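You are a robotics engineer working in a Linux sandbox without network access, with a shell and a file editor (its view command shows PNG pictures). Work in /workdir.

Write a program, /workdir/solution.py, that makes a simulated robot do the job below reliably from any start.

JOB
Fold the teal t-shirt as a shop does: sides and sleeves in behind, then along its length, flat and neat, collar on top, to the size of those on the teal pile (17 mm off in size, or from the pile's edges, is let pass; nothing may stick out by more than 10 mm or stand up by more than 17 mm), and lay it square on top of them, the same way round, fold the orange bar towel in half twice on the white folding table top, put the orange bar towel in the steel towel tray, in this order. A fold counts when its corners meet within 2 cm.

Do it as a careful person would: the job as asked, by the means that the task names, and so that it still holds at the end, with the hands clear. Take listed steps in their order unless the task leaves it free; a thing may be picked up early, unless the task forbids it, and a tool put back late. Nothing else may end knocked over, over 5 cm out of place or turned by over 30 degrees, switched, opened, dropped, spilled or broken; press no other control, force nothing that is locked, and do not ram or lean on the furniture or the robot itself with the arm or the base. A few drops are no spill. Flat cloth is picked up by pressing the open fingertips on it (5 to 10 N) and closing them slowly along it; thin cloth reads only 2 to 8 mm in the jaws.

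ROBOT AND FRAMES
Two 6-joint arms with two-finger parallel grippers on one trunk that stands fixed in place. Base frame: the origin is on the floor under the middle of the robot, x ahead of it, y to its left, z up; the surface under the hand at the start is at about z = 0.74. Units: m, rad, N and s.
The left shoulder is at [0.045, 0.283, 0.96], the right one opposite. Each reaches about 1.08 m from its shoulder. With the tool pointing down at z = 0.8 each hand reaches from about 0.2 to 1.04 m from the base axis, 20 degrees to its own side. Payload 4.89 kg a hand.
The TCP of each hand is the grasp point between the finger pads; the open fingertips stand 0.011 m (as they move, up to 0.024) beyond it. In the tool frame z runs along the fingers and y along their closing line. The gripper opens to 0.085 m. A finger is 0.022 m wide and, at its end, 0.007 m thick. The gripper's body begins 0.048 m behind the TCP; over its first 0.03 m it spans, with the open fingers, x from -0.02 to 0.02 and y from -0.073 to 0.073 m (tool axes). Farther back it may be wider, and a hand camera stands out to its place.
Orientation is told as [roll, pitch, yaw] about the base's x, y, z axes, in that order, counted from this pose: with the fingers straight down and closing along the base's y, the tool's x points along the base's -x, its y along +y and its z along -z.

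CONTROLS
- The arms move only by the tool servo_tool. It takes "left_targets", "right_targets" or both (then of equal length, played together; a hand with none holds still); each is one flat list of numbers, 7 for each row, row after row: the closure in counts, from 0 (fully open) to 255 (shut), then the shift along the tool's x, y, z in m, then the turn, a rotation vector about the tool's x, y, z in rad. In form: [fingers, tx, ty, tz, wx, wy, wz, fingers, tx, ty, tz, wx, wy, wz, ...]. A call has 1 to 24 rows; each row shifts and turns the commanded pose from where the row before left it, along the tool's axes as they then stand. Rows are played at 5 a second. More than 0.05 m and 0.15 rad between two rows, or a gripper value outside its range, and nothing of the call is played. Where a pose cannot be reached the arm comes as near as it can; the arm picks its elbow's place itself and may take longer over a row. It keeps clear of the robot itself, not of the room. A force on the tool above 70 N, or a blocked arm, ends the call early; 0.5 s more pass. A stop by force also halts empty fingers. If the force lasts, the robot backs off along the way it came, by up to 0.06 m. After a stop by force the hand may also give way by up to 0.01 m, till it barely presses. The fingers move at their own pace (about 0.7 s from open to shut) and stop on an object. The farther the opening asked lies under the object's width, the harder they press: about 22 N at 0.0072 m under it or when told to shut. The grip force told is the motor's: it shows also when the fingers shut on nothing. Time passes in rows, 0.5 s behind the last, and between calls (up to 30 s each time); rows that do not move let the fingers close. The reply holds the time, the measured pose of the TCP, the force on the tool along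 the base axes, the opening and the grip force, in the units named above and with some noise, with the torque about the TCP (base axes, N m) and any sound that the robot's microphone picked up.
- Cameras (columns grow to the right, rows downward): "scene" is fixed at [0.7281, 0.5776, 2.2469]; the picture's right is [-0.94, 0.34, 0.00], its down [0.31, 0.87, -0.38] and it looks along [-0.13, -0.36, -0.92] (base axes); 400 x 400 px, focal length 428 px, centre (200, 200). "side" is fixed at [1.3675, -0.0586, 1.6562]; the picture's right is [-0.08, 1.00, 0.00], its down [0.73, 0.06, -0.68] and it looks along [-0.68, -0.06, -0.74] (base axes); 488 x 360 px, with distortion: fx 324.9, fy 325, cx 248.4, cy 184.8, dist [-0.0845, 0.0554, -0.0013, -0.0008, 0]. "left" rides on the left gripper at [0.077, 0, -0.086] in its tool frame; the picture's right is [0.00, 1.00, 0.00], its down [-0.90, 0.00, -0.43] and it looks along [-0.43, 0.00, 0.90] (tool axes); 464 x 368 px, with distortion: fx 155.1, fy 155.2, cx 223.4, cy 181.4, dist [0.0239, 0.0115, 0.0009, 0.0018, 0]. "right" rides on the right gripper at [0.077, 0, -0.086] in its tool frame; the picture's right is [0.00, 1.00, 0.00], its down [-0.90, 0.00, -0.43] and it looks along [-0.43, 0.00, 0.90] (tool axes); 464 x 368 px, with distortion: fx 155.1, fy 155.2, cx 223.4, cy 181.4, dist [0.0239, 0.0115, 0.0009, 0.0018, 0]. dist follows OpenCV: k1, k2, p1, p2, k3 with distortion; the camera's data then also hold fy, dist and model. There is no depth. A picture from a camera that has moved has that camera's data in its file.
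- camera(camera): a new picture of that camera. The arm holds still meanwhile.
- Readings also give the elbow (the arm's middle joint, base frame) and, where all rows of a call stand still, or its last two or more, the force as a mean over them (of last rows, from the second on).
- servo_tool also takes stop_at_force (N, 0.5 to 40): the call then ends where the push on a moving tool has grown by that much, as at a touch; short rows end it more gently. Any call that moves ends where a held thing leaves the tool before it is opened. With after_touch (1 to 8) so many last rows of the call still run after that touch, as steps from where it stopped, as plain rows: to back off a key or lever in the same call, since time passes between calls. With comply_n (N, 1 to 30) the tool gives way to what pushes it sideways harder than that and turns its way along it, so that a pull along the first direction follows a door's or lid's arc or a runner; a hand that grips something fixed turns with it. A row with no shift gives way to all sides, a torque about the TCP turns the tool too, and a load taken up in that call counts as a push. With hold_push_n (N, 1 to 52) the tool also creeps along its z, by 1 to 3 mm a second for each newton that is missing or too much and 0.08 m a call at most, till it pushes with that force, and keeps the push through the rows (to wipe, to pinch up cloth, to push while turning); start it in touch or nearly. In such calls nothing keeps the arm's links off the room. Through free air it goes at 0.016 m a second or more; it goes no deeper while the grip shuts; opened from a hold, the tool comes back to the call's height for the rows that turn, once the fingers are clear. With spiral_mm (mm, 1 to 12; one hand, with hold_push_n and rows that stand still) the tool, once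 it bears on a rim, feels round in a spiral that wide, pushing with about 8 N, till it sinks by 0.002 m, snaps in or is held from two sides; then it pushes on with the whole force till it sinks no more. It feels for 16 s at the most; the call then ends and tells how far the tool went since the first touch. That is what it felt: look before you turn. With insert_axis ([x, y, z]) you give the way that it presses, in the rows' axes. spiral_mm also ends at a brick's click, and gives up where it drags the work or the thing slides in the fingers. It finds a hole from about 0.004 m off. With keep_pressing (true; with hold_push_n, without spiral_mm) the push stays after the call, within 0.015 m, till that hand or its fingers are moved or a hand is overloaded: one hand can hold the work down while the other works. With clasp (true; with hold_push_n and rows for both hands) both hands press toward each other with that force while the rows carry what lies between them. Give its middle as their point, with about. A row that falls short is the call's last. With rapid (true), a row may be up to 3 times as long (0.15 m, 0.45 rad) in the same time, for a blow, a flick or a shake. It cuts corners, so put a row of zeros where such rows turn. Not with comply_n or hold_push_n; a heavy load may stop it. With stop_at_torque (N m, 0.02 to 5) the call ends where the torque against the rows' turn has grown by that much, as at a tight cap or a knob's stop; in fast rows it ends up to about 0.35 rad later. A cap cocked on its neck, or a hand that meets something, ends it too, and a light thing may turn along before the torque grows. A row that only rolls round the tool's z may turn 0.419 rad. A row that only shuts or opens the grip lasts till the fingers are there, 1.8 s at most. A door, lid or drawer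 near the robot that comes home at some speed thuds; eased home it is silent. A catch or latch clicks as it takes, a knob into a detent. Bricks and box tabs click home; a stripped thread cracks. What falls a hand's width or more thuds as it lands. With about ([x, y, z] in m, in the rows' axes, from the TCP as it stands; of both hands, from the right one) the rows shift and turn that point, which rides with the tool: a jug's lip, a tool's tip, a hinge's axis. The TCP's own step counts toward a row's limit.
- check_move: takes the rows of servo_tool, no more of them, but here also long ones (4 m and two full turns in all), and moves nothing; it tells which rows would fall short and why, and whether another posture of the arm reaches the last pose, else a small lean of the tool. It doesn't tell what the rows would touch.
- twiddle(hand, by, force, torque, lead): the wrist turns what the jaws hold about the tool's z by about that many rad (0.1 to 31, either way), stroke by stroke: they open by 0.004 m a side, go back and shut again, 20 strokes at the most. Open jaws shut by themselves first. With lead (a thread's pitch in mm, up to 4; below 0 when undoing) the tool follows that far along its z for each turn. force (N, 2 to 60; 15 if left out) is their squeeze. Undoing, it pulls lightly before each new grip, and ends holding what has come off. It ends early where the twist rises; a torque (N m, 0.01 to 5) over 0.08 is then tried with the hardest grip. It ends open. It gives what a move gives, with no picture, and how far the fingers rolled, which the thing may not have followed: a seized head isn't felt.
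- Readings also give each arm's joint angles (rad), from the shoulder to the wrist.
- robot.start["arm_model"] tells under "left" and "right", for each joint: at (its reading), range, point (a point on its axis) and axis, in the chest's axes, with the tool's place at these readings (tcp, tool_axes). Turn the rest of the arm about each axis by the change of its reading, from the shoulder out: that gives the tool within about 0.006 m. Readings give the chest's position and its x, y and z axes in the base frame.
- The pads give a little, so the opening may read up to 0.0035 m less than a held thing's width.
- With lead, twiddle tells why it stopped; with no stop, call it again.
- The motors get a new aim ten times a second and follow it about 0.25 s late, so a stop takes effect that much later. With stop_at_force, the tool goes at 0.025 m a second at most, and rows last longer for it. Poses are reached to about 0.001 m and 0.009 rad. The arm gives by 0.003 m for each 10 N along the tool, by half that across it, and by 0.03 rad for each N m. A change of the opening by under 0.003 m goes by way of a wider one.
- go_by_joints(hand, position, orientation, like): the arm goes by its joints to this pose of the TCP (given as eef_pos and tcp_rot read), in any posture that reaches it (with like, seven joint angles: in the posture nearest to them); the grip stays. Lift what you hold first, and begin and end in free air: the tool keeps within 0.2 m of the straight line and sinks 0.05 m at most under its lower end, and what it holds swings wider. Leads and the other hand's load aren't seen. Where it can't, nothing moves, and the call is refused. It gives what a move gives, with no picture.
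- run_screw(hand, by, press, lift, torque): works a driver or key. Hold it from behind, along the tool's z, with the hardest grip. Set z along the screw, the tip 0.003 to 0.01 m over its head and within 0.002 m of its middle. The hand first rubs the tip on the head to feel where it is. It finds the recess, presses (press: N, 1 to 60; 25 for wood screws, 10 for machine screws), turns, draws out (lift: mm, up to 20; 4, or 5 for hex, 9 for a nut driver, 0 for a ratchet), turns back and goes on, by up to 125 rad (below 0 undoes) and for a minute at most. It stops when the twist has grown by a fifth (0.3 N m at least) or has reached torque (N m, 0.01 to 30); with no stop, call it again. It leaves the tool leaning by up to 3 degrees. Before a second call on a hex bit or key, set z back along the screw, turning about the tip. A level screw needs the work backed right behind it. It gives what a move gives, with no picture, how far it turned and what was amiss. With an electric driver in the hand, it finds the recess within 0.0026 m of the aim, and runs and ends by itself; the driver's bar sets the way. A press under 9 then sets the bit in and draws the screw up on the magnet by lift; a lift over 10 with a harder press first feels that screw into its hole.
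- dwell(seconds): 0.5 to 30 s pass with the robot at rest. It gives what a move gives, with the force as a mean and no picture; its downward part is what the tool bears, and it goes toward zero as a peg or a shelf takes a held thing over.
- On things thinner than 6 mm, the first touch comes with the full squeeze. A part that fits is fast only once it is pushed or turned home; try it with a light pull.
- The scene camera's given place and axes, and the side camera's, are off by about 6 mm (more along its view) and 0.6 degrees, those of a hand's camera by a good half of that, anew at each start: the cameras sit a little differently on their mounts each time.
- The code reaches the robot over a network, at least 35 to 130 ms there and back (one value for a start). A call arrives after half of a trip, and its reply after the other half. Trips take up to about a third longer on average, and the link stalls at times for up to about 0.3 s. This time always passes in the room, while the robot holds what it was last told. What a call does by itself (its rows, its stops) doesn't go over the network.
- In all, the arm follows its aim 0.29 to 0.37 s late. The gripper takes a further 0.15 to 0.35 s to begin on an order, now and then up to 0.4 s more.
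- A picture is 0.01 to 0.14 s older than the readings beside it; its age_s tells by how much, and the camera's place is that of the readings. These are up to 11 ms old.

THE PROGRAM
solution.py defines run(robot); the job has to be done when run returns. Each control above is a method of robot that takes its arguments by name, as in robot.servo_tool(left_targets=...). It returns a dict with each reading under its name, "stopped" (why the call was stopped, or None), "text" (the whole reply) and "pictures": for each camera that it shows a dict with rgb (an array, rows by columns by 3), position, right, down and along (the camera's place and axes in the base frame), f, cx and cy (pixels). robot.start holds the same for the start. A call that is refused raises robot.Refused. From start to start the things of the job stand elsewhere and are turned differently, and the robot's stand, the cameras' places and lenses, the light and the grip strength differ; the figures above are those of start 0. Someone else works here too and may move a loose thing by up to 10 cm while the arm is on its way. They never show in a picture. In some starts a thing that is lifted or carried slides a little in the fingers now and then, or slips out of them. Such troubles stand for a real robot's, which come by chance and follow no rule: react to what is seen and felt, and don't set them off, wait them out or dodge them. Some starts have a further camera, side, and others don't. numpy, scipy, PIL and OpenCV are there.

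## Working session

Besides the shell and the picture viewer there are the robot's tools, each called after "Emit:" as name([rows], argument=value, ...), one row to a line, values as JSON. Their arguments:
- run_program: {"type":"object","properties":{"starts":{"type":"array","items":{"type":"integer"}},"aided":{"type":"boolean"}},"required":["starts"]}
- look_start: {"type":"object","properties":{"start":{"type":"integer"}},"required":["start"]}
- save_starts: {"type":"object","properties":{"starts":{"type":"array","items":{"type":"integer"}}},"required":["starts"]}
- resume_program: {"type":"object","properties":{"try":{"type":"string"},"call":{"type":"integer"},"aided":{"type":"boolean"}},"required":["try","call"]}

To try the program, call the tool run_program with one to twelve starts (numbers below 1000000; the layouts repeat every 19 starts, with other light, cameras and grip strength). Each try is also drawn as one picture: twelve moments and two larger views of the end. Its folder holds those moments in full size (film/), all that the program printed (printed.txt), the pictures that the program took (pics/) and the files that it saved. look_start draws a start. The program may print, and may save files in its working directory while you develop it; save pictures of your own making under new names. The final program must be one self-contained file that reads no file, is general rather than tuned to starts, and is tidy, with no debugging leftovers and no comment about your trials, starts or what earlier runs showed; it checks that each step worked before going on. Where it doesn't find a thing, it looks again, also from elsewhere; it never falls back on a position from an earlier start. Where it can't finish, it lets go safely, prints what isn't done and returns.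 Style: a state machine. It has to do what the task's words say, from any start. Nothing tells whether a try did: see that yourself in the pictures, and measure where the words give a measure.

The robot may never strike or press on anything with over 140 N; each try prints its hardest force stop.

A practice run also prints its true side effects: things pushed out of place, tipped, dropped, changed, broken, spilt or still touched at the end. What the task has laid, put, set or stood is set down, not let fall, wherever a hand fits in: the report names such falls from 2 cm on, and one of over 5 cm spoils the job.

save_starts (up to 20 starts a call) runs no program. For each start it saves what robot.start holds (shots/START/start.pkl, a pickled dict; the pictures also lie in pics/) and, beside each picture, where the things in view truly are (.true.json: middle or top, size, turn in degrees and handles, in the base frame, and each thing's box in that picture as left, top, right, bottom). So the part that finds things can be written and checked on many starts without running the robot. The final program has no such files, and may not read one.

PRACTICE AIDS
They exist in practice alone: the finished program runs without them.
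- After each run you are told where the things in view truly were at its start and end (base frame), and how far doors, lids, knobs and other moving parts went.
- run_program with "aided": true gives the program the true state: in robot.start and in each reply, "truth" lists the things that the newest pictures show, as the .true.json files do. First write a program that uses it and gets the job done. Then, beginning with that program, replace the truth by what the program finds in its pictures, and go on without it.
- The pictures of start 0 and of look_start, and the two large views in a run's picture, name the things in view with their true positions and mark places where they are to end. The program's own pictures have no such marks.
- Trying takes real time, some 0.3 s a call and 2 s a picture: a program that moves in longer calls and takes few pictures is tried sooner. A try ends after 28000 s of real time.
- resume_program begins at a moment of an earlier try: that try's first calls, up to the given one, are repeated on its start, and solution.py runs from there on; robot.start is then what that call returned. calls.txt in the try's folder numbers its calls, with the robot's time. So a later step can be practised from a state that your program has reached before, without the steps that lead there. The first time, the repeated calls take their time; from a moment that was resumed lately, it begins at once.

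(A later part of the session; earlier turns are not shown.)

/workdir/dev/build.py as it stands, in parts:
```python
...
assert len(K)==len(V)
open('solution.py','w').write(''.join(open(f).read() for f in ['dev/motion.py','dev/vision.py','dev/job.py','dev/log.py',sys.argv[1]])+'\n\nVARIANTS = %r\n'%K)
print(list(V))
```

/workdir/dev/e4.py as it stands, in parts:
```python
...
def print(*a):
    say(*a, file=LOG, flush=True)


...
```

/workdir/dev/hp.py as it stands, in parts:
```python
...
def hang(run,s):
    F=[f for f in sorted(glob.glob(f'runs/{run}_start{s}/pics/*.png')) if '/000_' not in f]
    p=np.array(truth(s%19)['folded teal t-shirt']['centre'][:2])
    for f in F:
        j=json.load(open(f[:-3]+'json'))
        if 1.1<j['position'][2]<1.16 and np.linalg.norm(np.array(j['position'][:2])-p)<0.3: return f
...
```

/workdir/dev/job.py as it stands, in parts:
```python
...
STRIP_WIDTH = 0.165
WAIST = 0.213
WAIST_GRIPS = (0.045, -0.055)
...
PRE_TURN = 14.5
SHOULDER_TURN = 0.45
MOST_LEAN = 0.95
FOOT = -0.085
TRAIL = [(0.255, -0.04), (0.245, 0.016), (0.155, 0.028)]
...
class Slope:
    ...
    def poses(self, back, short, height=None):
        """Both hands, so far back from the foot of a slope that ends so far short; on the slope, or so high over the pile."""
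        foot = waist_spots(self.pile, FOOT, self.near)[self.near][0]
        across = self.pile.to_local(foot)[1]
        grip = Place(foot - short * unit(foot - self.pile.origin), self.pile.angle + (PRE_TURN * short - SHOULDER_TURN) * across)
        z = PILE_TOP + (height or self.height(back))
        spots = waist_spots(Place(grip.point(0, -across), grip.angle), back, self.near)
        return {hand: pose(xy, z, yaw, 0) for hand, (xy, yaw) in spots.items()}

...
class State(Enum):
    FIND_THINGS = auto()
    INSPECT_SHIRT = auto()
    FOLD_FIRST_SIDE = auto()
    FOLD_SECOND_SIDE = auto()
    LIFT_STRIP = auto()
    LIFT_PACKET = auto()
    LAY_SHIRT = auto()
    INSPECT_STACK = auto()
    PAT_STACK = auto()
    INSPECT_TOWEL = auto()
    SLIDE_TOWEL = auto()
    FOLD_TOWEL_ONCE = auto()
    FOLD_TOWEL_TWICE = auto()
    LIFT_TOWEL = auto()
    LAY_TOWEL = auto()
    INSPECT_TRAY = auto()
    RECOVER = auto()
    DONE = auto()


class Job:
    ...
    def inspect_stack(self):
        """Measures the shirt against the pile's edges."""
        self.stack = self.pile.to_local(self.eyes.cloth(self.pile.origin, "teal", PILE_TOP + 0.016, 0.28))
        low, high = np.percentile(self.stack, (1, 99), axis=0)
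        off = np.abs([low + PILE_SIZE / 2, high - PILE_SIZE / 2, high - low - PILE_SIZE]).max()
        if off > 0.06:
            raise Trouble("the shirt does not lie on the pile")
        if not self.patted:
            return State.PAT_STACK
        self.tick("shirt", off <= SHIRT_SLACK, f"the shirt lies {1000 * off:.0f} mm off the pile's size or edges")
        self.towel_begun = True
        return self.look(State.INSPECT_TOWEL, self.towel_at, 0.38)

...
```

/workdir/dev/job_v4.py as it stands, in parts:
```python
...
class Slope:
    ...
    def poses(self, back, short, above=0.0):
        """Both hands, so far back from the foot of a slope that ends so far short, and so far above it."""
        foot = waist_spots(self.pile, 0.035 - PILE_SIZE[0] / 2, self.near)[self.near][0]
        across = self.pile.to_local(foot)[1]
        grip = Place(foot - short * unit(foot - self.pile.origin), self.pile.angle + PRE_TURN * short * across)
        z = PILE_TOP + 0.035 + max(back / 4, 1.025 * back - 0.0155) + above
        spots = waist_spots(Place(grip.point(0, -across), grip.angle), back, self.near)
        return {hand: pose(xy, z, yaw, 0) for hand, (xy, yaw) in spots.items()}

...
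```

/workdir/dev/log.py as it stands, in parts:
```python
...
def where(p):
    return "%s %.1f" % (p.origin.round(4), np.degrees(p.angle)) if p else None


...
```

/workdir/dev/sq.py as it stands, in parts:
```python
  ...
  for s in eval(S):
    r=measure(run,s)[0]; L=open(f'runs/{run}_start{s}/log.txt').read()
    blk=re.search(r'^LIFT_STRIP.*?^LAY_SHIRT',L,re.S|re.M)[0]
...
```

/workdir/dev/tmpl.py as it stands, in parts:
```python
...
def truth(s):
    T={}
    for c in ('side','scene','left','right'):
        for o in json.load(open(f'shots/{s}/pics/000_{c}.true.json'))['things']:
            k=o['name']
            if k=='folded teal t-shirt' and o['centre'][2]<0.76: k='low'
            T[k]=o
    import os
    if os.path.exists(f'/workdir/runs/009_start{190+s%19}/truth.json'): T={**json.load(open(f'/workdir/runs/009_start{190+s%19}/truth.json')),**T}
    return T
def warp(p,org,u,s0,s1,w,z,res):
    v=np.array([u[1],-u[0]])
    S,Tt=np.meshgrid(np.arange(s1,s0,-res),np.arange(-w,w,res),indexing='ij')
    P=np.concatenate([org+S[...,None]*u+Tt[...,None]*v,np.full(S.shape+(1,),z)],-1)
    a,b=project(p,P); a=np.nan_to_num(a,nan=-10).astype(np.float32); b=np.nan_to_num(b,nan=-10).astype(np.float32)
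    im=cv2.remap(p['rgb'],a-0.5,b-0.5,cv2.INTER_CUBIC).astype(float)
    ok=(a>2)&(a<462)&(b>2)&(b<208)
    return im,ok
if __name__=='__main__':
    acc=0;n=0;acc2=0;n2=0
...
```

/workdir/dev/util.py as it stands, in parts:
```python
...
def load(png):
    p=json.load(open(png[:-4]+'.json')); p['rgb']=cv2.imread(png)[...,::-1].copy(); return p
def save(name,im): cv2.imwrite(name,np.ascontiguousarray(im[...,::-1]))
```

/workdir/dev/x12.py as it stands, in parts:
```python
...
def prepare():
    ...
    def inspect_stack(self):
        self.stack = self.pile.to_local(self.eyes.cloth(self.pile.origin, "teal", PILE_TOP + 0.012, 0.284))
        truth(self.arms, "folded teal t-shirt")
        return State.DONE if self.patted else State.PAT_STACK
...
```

View /workdir/dev/o.png

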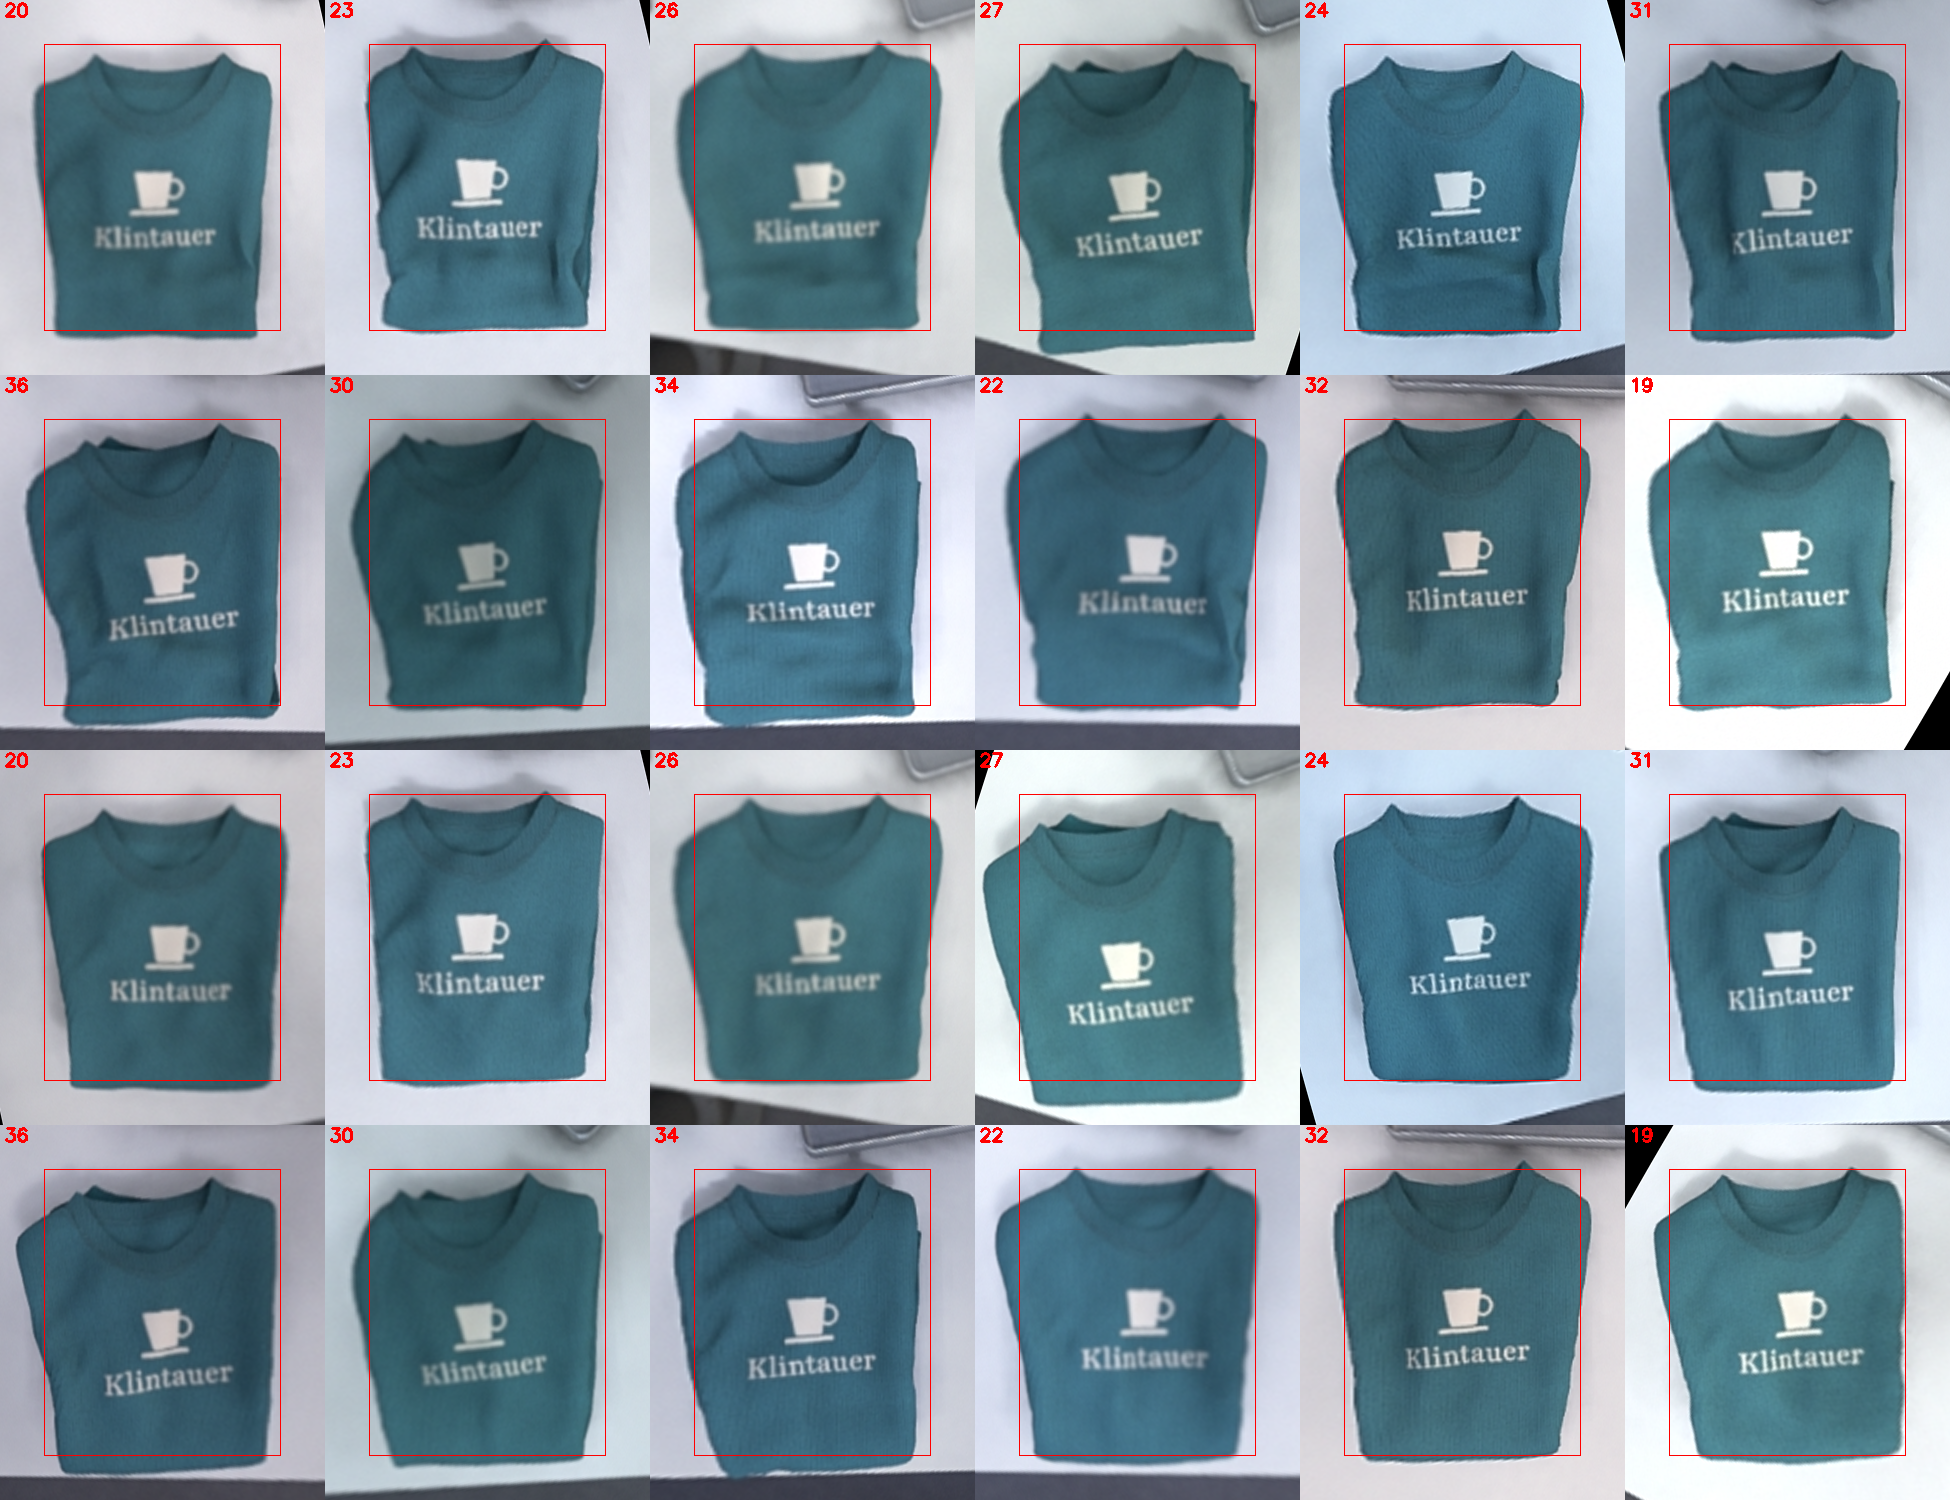

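```bash
cd /workdir; cat > dev/ml.py <<'E'
import sys,glob,re; sys.path.insert(0,'dev')
from tmpl import *
def lays(run,s):
    F=[f for f in sorted(glob.glob(f'runs/{run}_start{s}/pics/*.png')) if '/000_' not in f]; out=[]
    L=open(f'runs/{run}_start{s}/log.txt').read().split('\n')
    for i,l in enumerate(L):
        if 'LAYPICS' in l:
            _,v,w,a,b=l.split(); out.append((v,w,F[int(a)],F[int(b)],L[i+1]))
    return out
def view(s,fl,fr,res=0.001,z=0.797):
    p=truth(s%19)['folded teal t-shirt']; c=np.array(p['centre'][:2]); a=np.radians(p['yaw']+90); u=np.array([np.cos(a),np.sin(a)])
    near,far=(fl,fr) if c[1]>0 else (fr,fl)
    A,_=warp(load(near),c,u,-0.02,0.17,0.14,z,res); B,_=warp(load(far),c,u,-0.02,0.17,0.14,z,res)
    h=A.shape[1]//2
    return A.clip(0,255),B.clip(0,255),np.hstack([B[:,:h],A[:,h:]]).clip(0,255)
if __name__=='__main__':
    rows=[]
    for s in eval(sys.argv[1]):
        row=[]
        for v,w,fl,fr,_ in lays('026',s):
            if w!=sys.argv[2]: continue
            im=np.ascontiguousarray(view(s,fl,fr)[2].astype(np.uint8)); cv2.rectangle(im,(45,55),(235,300),(255,0,0),1); cv2.putText(im,f'{s}{v}',(4,16),0,0.6,(255,0,0),2); row.append(im)
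        while len(row)<5: row.append(row[0]*0)
        rows.append(np.hstack(row))
    save('dev/o.png',np.vstack(rows))
E
python dev/ml.py "[20,23,26,27,24,31,36,30]" taut
```

```text
(no output)
```

View /workdir/dev/o.png

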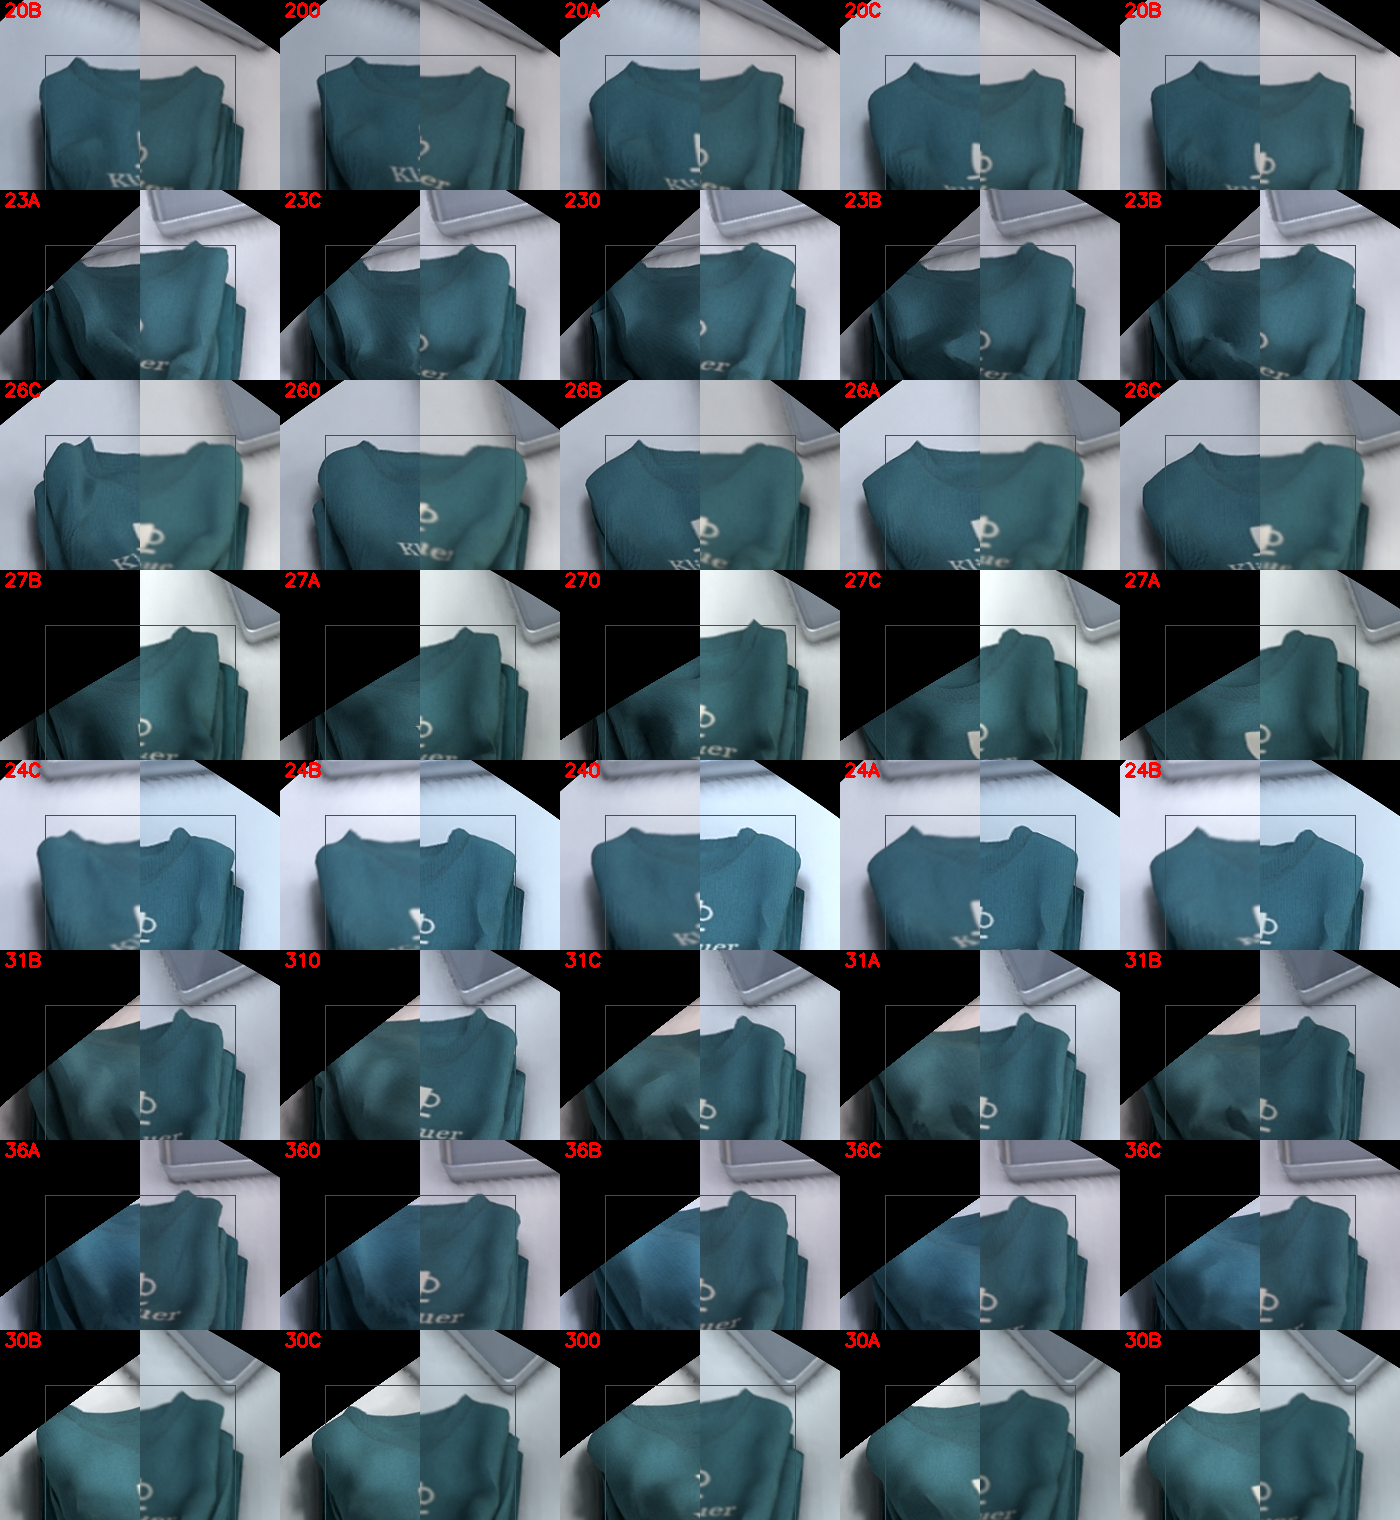

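```bash
cd /workdir; cat > dev/ml2.py <<'E'
import sys; sys.path.insert(0,'dev')
from ml import *
def mask(im):
    n=im/np.percentile(im.reshape(-1,3),92,axis=0)
    t=cv2.GaussianBlur((n[...,1]-n[...,0])/(n[...,1]+n[...,0]+0.08),(0,0),1)
    m=(t>0.45*np.median(t[t>0.17])).astype(np.uint8); return cv2.morphologyEx(m,cv2.MORPH_OPEN,np.ones((3,3)))
rows=[]
for s in [20,24,26,23,27,31,36,30,34,22,32,19]:
    out=[];row=[]
    for v,w,fl,fr,tr in lays('026',s):
        if w!='taut': continue
        A,B,_=view(s,fl,fr,0.001); m=mask(A); k=mask(B)
        X=np.arange(m.shape[1])-140; Y=170-np.arange(m.shape[0])
        band=(Y>=77)&(Y<=95)
        r=X[m[band].any(0)].max(); l=X[m[(Y>=60)&(Y<=95)].any(0)].min()
        lf=X[k[(Y>=60)&(Y<=95)].any(0)].min() if s in(20,24,26) else 0
        top=np.array([Y[m[:,i]>0].max() if m[:,i].any() else 0 for i in range(len(X))],float); top=cv2.GaussianBlur(top[None],(0,0),1.5)[0]
        i=np.argmax(np.where((X>20)&(X<75),top,0)); j=np.argmax(np.where((X<-35)&(X>-100),top,0))
        out.append('%s r%3d l%4d/%4d tR(%2d,%3d) tL(%3d,%3d)'%(v,r,l,lf,X[i],top[i],X[j],top[j]))
        im=np.ascontiguousarray(A.astype(np.uint8)); cv2.rectangle(im,(45,55),(235,300),(255,0,0),1); cv2.putText(im,f'{s}{v}',(4,16),0,0.6,(255,0,0),2); row.append(im[:150])
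    print(s,' | '.join(out)); rows.append(np.hstack(row))
save('dev/o.png',np.vstack(rows))
E
python dev/ml2.py; for s in 20 24 26 23 27 31 36 30 34 22 32 19; do echo $s $(grep -A3 "LAYPICS" runs/026_start$s/log.txt | grep carried | tail -1| sed 's/real=[0-9]*//'); done
```

```text
20 B r 82 l -91/-100 tR(55,101) tL(-43,100) | 0 r 88 l -97/-103 tR(59,101) tL(-36, 99) | A r 81 l -91/-110 tR(52,102) tL(-41, 96) | C r 84 l -91/-112 tR(53, 98) tL(-43, 94) | B r 89 l -93/-109 tR(59, 95) tL(-39, 95)
24 C r 93 l-104/-102 tR(40,101) tL(-54, 93) | B r 92 l -97/-104 tR(39,100) tL(-53, 92) | 0 r 98 l -95/-108 tR(46,101) tL(-41, 95) | A r 95 l -88/-112 tR(41,103) tL(-47, 96) | B r 92 l -90/-109 tR(48, 99) tL(-45, 95)
26 C r101 l -98/-106 tR(63,106) tL(-36,108) | 0 r105 l -98/-102 tR(62,103) tL(-36,100) | B r101 l-100/-114 tR(59,104) tL(-36,103) | A r102 l -96/-117 tR(59,106) tL(-37,104) | C r103 l -93/-117 tR(59,105) tL(-37,102)
23 A r 87 l-100/   0 tR(55,117) tL(-46,110) | C r 89 l -97/   0 tR(51,114) tL(-54,111) | 0 r 94 l -93/   0 tR(53,116) tL(-45,112) | B r 92 l -97/   0 tR(49,116) tL(-51,108) | B r 93 l -98/   0 tR(49,114) tL(-53,109)
27 B r 83 l -94/   0 tR(43,111) tL(-56, 98) | A r 82 l -93/   0 tR(45,110) tL(-55, 98) | 0 r 86 l -94/   0 tR(54,118) tL(-47,109) | C r 85 l -81/   0 tR(31,109) tL(-65, 90) | A r 83 l -84/   0 tR(35,108) tL(-60, 91)
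31 B r 82 l -88/   0 tR(41,109) tL(-53, 93) | 0 r 96 l -84/   0 tR(59,110) tL(-36,103) | C r 83 l -87/   0 tR(43,102) tL(-53, 91) | A r 88 l -88/   0 tR(45,105) tL(-50, 93) | B r 88 l -85/   0 tR(46,102) tL(-50, 92)
36 A r 85 l-103/   0 tR(46,118) tL(-58,106) | 0 r 99 l -96/   0 tR(59,114) tL(-41,109) | B r 86 l-100/   0 tR(40,118) tL(-58,100) | C r 87 l -93/   0 tR(41,112) tL(-61, 94) | C r 89 l -96/   0 tR(42,112) tL(-60, 96)
30 B r 82 l -98/   0 tR(42,106) tL(-57, 93) | C r 88 l -98/   0 tR(45,103) tL(-55, 91) | 0 r 91 l -96/   0 tR(46,109) tL(-52, 96) | A r 88 l -93/   0 tR(41,108) tL(-55, 94) | B r 88 l -90/   0 tR(41,105) tL(-56, 92)
34 C r 79 l-100/   0 tR(48,109) tL(-50, 98) | A r 79 l-101/   0 tR(47,110) tL(-51, 98) | 0 r 90 l -96/   0 tR(58,108) tL(-42,102) | B r 84 l-102/   0 tR(52,106) tL(-47, 98) | A r 84 l-100/   0 tR(52,106) tL(-48, 97)
22 A r 98 l-118/   0 tR(70,115) tL(-36,108) | B r 98 l-115/   0 tR(67,117) tL(-36,110) | 0 r102 l-116/   0 tR(71,112) tL(-36,108) | C r 97 l-116/   0 tR(63,115) tL(-36,111) | B r102 l-113/   0 tR(68,114) tL(-36,111)
32 B r 90 l-137/   0 tR(41,142) tL(-36,132) | 0 r 90 l-120/   0 tR(49,120) tL(-45,117) | A r 91 l-123/   0 tR(40,122) tL(-47,121) | C r 90 l-119/   0 tR(41,125) tL(-49,121) | B r 90 l-111/   0 tR(39,124) tL(-49,119)
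19 C r 80 l -89/   0 tR(51,112) tL(-47,105) | 0 r 90 l-107/   0 tR(63,110) tL(-36,106) | A r 82 l-108/   0 tR(53,110) tL(-39,105) | B r 77 l -91/   0 tR(45,113) tL(-48,104) | C r 78 l -84/   0 tR(48,113) tL(-49,106)
20
24
26
23
27
31
36
30
34
22
32
19
```

View /workdir/dev/o.png

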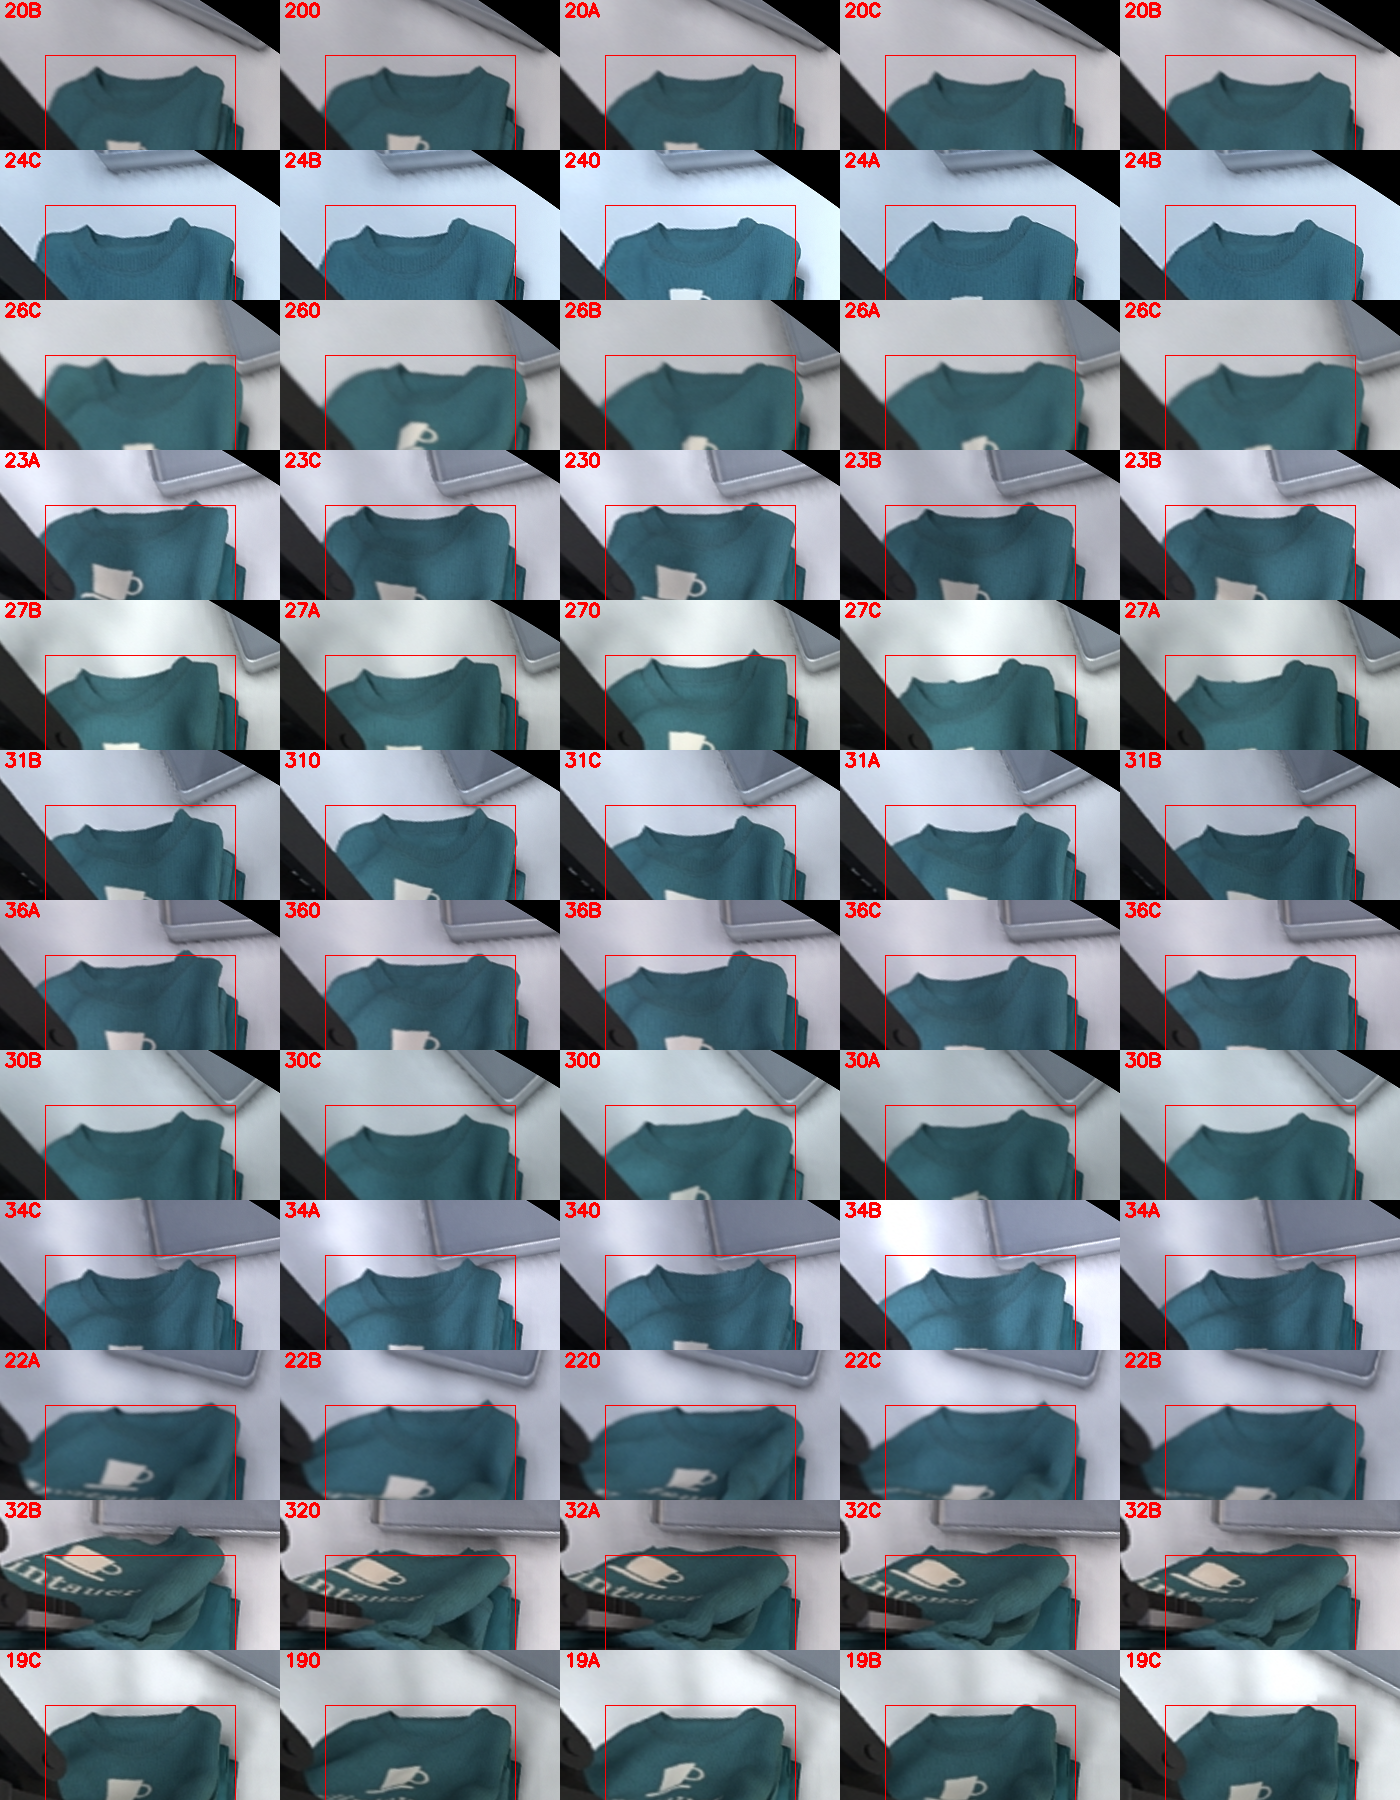

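```bash
cd /workdir; python - <<'E'
import sys; sys.path.insert(0,'dev')
from ml import *
from scipy.spatial.transform import Rotation
rows=[[],[],[]]
for s in [20,24,26,23,27,31,36,30,34,22,19]:
    L=[l for l in lays('026',s) if l[1]=='low']; p=truth(s%19)['folded teal t-shirt']; c=np.array(p['centre'][:2]); a=np.radians(p['yaw']+90); u=np.array([np.cos(a),np.sin(a)])
    for row,l in zip(rows,(L[0],[l for l in L if l[0]=='0'][0],L[3])):
        A,_=warp(load(l[2] if c[1]>0 else l[3]),c,u,-0.03,0.13,0.125,0.795,0.0005); A=A[:,330:].clip(0,255); im=np.ascontiguousarray((255*(A/255)**0.6).astype(np.uint8)); cv2.line(im,(109,31),(109,400),(255,0,0),1); cv2.putText(im,f'{s}{l[0]}',(4,16),0,0.6,(255,0,0),2); row.append(im)
    out=[]
    for w in ('taut','low'):
        l=[l for l in lays('026',s) if l[1]==w][0]; j=load(l[3] if c[1]>0 else l[2]); z=0.903*np.array(j['along'])-0.43*np.array(j['down']); up=-z
        lean=up[:2]/np.linalg.norm(up[:2])*np.arccos(up[2]); out.append('%s toward collar %.2f, toward far side %.2f'%(w,lean@u,lean@[-u[1],u[0]]))
    t=open(f'runs/026_start{s}/log.txt').read(); i=t.index('LAY_SHIRT')
    print(s,*out,re.findall(r't=\S+ real=\d+',t[i:])[0],re.findall(r'up t=\S+ real=\d+',t)[-1],re.findall(r't=\S+ real=\d+',t)[-2:],sep=' | ')
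save('dev/o.png',np.vstack([np.hstack(r) for r in rows]))
E
```

```text
20 | taut toward collar -0.06, toward far side 0.11 | low toward collar -0.00, toward far side 0.10 | t=150.1 real=2830 | up t=188.5 real=4557 | ['t=254.4 real=5679', 't=266.2 real=5692']
24 | taut toward collar -0.06, toward far side 0.10 | low toward collar -0.00, toward far side 0.09 | t=143.6 real=2910 | up t=180.8 real=4961 | ['t=246.0 real=5788', 't=257.7 real=5800']
26 | taut toward collar 0.02, toward far side 0.12 | low toward collar 0.03, toward far side 0.10 | t=147.4 real=2628 | up t=183.9 real=4085 | ['t=249.6 real=5408', 't=261.2 real=5424']
23 | taut toward collar 0.28, toward far side 0.57 | low toward collar 0.30, toward far side 0.55 | t=132.6 real=2373 | up t=174.0 real=4193 | ['t=242.8 real=5498', 't=254.8 real=5511']
27 | taut toward collar 0.74, toward far side 0.45 | low toward collar 0.75, toward far side 0.46 | t=139.5 real=2467 | up t=182.1 real=4480 | ['t=253.7 real=5822', 't=264.9 real=5836']
31 | taut toward collar 0.43, toward far side 0.54 | low toward collar 0.43, toward far side 0.53 | t=164.6 real=3343 | up t=205.2 real=5265 | ['t=274.1 real=5923', 't=285.9 real=5933']
36 | taut toward collar 0.58, toward far side 0.50 | low toward collar 0.58, toward far side 0.49 | t=149.8 real=2570 | up t=192.1 real=4740 | ['t=260.4 real=5826', 't=272.5 real=5838']
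30 | taut toward collar 0.36, toward far side 0.35 | low toward collar 0.36, toward far side 0.33 | t=153.0 real=2795 | up t=190.5 real=4576 | ['t=255.1 real=5727', 't=267.5 real=5741']
34 | taut toward collar 0.61, toward far side 0.60 | low toward collar 0.62, toward far side 0.61 | t=135.1 real=2527 | up t=177.8 real=4701 | ['t=250.1 real=5912', 't=261.8 real=5923']
22 | taut toward collar 0.70, toward far side 0.58 | low toward collar 0.68, toward far side 0.59 | t=153.9 real=2809 | up t=195.9 real=4648 | ['t=269.6 real=5868', 't=281.5 real=5881']
19 | taut toward collar 0.82, toward far side 0.31 | low toward collar 0.82, toward far side 0.29 | t=151.5 real=2797 | up t=192.9 real=4674 | ['t=265.2 real=5828', 't=276.4 real=5837']
```

View /workdir/dev/o.png

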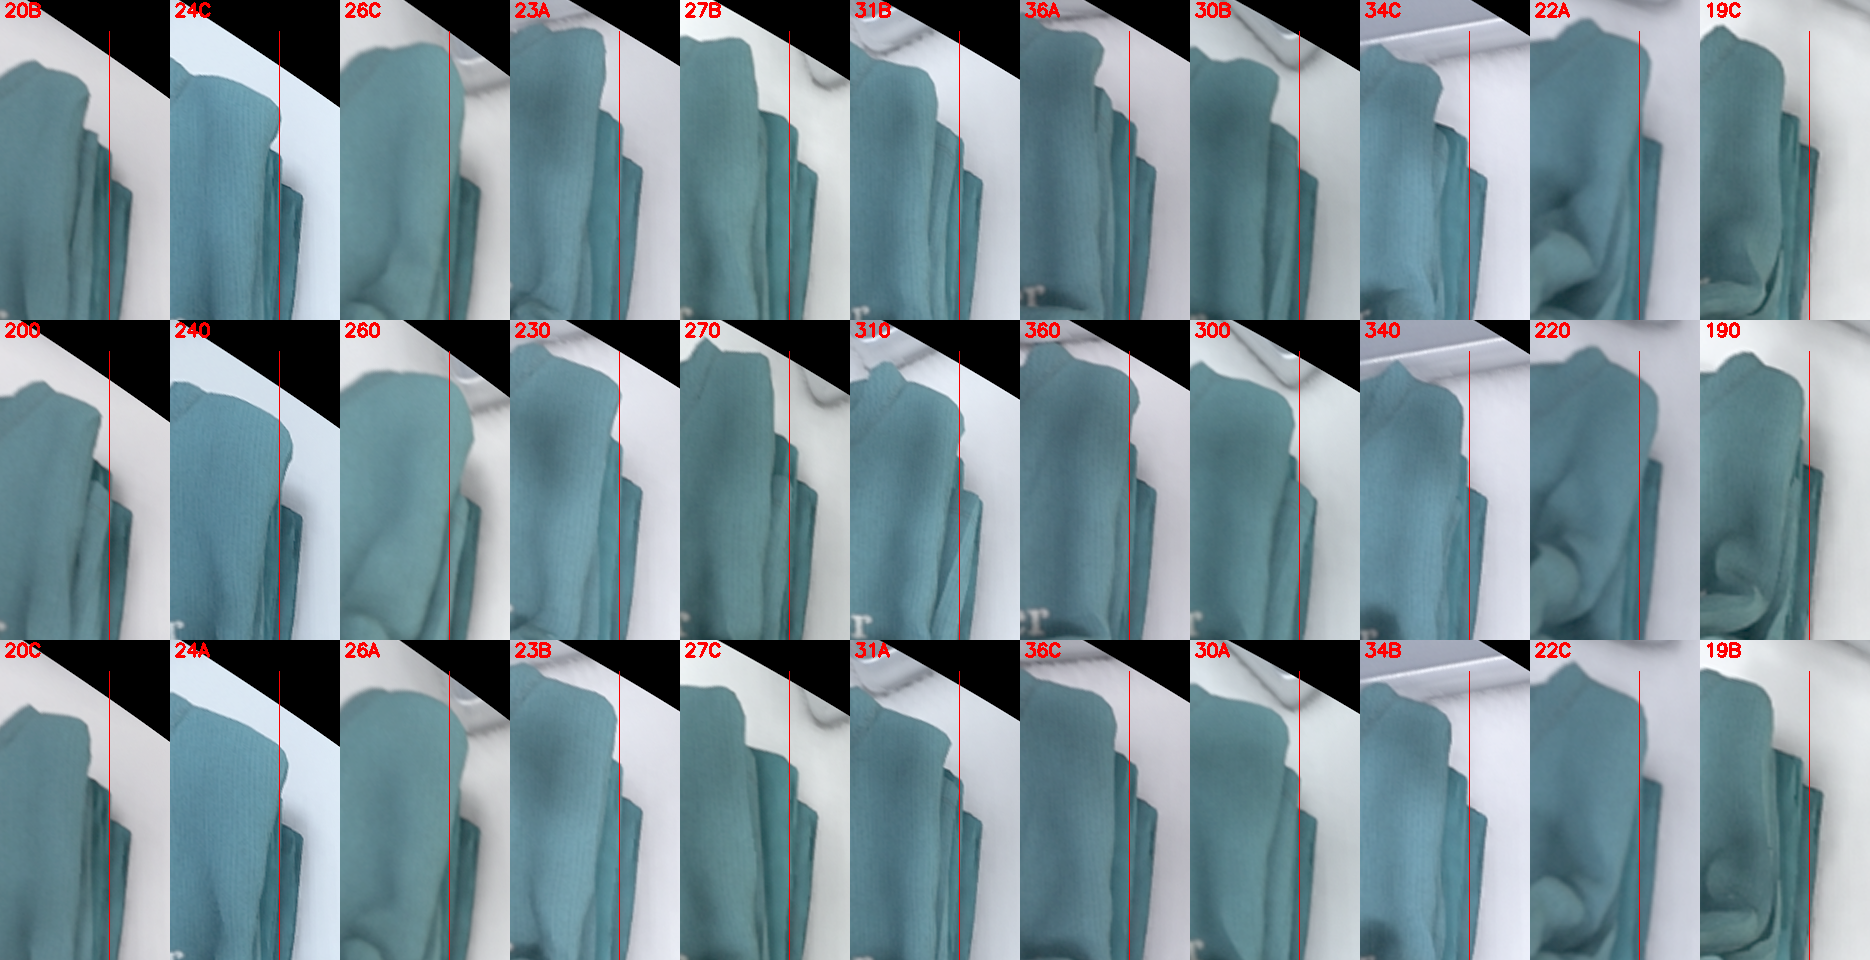

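```bash
cd /workdir; for st in FOLD_TOWEL_ONCE FOLD_TOWEL_TWICE; do echo $st; for d in runs/020_start* runs/019_start*; do sed -n "/^$st/,/^INSPECT_TOWEL/p" $d/log.txt | grep "shut\|rebite" | sed -e 's/\[[^]]*\] w/w/g' -e 's/t=[^|]*//; s/ f[0-9]* Fz[-0-9.]*//g' | tr '\n' ' '; echo; done; done | tr -s ' ' | head -60
python - <<'E'
s=open('dev/job.py').read()
def rep(a,b):
    global s
    assert s.count(a)==1,(a,s.count(a)); s=s.replace(a,b)
rep('SHOULDER_TURN = 0.45\n','')
rep('(PRE_TURN * short - SHOULDER_TURN) * across','PRE_TURN * short * across')
rep('WAIST = 0.213','WAIST = 0.211'); rep('FOOT = -0.085','FOOT = -0.079')
rep('PILE_TOP + 0.016, 0.28)','PILE_TOP + 0.012, 0.284)')
open('dev/job.py','w').write(s)
E
sed -n '/^SIDE_GRIPS/,/^class State/p' dev/job.py
```

```text
FOLD_TOWEL_ONCE
 shut | l w2.3 | r w2.7 
 shut | l w2.9 | r w2.4 rebite | l w2.3 
 shut | l w4.9 | r w2.4 rebite | l w2.2 
 shut | l w2.4 | r w2.7 
 shut | l w2.7 | r w3.1 rebite | l w2.3 | r w2.2 
 shut | l w2.5 | r w2.3 
 shut | l w2.3 | r w5.1 rebite | r w2.4 
 shut | l w2.4 | r w2.9 rebite | r w2.4 
 shut | l w2.7 | r w2.7 rebite | l w2.3 | r w2.5 
 shut | l w4.4 | r w3.1 rebite | l w2.9 | r w2.4 rebite | l w2.1 
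 shut | l w2.5 | r w3.1 rebite | r w2.0 
 shut | l w2.7 | r w3.1 rebite | l w2.7 | r w2.8 
 shut | l w2.7 | r w7.0 rebite | r w3.0 rebite | r w2.7 
 shut | l w2.5 | r w2.5 
 shut | l w2.5 | r w2.3 
 shut | l w2.3 | r w2.5 
 shut | l w5.7 | r w4.4 rebite | l w2.9 | r w2.3 rebite | l w2.3 
 shut | l w2.6 | r w3.2 rebite | r w2.5 
 shut | l w2.9 | r w2.4 
 shut | l w2.4 | r w2.3 
 shut | l w2.4 | r w3.0 rebite | r w2.6 
 shut | l w5.5 | r w2.5 rebite | l w2.5 
 shut | l w2.5 | r w5.5 rebite | r w2.6 rebite | r w2.3 
 shut | l w2.8 | r w2.4 rebite | l w2.4 
FOLD_TOWEL_TWICE
 shut | l w7.2 rebite | l w3.3 shut | r w5.2 
 shut | r w6.9 rebite | r w4.4 shut | l w5.0 
 shut | l w6.3 rebite | l w3.0 shut | r w4.8 
 shut | l w3.8 shut | r w4.5 
 shut | l w6.1 rebite | l w3.7 shut | r w5.1 
 shut | r w3.0 shut | l w5.0 
 shut | l w6.6 rebite | l w4.0 shut | r w4.8 
 shut | l w6.3 rebite | l w3.5 shut | r w4.9 
 shut | l w3.3 shut | r w5.1 rebite | r w4.3 
 shut | l w4.2 shut | r w5.2 
 shut | l w3.1 shut | r w4.8 
 shut | l w8.1 rebite | l w4.3 shut | r w4.9 
 shut | l w3.8 shut | r w4.3 
 shut | r w6.3 rebite | r w3.8 shut | l w5.3 
 shut | r w3.8 shut | l w4.8 
 shut | l w6.8 rebite | l w3.7 shut | r w4.7 
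 shut | l w3.7 shut | r w5.2 
 shut | l w3.9 shut | r w5.1 
 shut | l w4.9 rebite | l w3.3 shut | r w4.4 
 shut | l w3.4 shut | r w4.3 
 shut | r w3.9 shut | l w3.7 
 shut | l w4.8 rebite | l w3.8 shut | r w5.5 
 shut | r w5.0 rebite | r w3.6 shut | l w5.6 rebite | l w4.8 
 shut | l w5.2 rebite | l w3.6 shut | r w4.0 
SIDE_GRIPS = (0.04, 0.385)
FIRST_CREASE = (0.084, 0.083)
FIRST_LIFT = 0.105
STRIP_WIDTH = 0.165
WAIST = 0.211
WAIST_GRIPS = (0.045, -0.055)
EARLY = 0.08
PRE_TURN = 14.5
MOST_LEAN = 0.95
FOOT = -0.079
TRAIL = [(0.255, -0.04), (0.245, 0.016), (0.155, 0.028)]
TAUT = 0.042
SIDE_BITE = Bite(0.038, 0.002, 6, 0.0024, 0.007)
WAIST_BITE = Bite(0.048, 0.005, 6, 0.0045, 0.0105)
PACKET_BITE = Bite(0.056, 0.012, 4, 0.0045, 0.014)
TOWEL_BITE = Bite(0.045, 0.002, 6, 0.0012, 0.005)
HALF_TOWEL_BITE = Bite(0.05, 0.003, 5, 0.002, 0.006)
RIDGE_BITE = Bite(0.05, 0.003, 5, 0.003, 0.0075)
QUARTER_TOWEL_BITE = Bite(0.038, 0.007, 4, 0.003, 0.0075)
PATS = [(0.013, -0.03), (0.013, -0.01), (0.013, 0.01), (0.013, 0.03), (0.038, 0.023), (0.038, 0), (0.038, -0.023),
        (0.07, -0.03), (0.07, 0.03), (0.095, 0), (0.115, 0.03), (0.115, -0.03),
        (0.14, 0), (0.16, -0.03), (0.16, 0.03), (0.19, 0.03), (0.19, -0.03)]
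MOST_VISITS = 9
MOST_RECOVERIES = 4
SHIRT_SLACK = 0.017
CORNER_SLACK = 0.02


def waist_spots(shirt, along, near):
    """Each hand's point and yaw on a line across the shirt."""
    side = SIDE[near] * np.sign(shirt.across[1])
    return {hand: (shirt.point(along, side * across), closing_yaw(shirt.along, -SIDE[hand] * np.pi / 2))
            for hand, across in zip((near, other(near)), WAIST_GRIPS)}


def corners_meet(towel):
    """Whether the outline is no larger than a quarter of the towel with its corners meeting."""
    return (np.ptp(towel.local, axis=0) - TOWEL_SIZE / 2).max() < CORNER_SLACK


class Slope:
    """The line down which the hanging shirt is laid on the pile, collar end first.

    Where the far hand cannot reach its foot, that hand lets go early; if that is not enough, the slope ends short
    and the near hand draws the shirt on.
    """

    def __init__(self, pile, near):
        self.pile, self.near = pile, near
        for miss in np.arange(0, 0.25, 0.01):
            self.early, self.short = min(miss, EARLY), max(0, miss - EARLY)
            poses = self.poses(self.early, self.short)
            if Plan(poses, {hand: [poses[hand]] * 4 for hand in HANDS}, most_lean=MOST_LEAN).shortfall() < 0.002:
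                return
        raise Trouble("the pile is out of reach")

    @staticmethod
    def height(back):
        return 0.035 + max(back / 4, 1.025 * back - 0.0155)

    def poses(self, back, short, height=None):
        """Both hands, so far back from the foot of a slope that ends so far short; on the slope, or so high over the pile."""
        foot = waist_spots(self.pile, FOOT, self.near)[self.near][0]
        across = self.pile.to_local(foot)[1]
        grip = Place(foot - short * unit(foot - self.pile.origin), self.pile.angle + PRE_TURN * short * across)
        z = PILE_TOP + (height or self.height(back))
        spots = waist_spots(Place(grip.point(0, -across), grip.angle), back, self.near)
        return {hand: pose(xy, z, yaw, 0) for hand, (xy, yaw) in spots.items()}

    def descent(self):
        """The goals of both hands: they trail the shirt's two ends over the pile's edge, so that these meet, and draw it taut."""
        last, hang = max(self.early, 0.02), WAIST - WAIST_BITE.opening / 2
        path = [(back, hang - sag) for back, sag in TRAIL]
        path += [(last + 0.055, None), (last, self.height(last) + TAUT), (last, None), (self.early, None)]
        stops = [self.poses(back, self.short, height) for back, height in path]
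        return {hand: [stop[hand] for stop in stops] for hand in HANDS}


class State(Enum):
```

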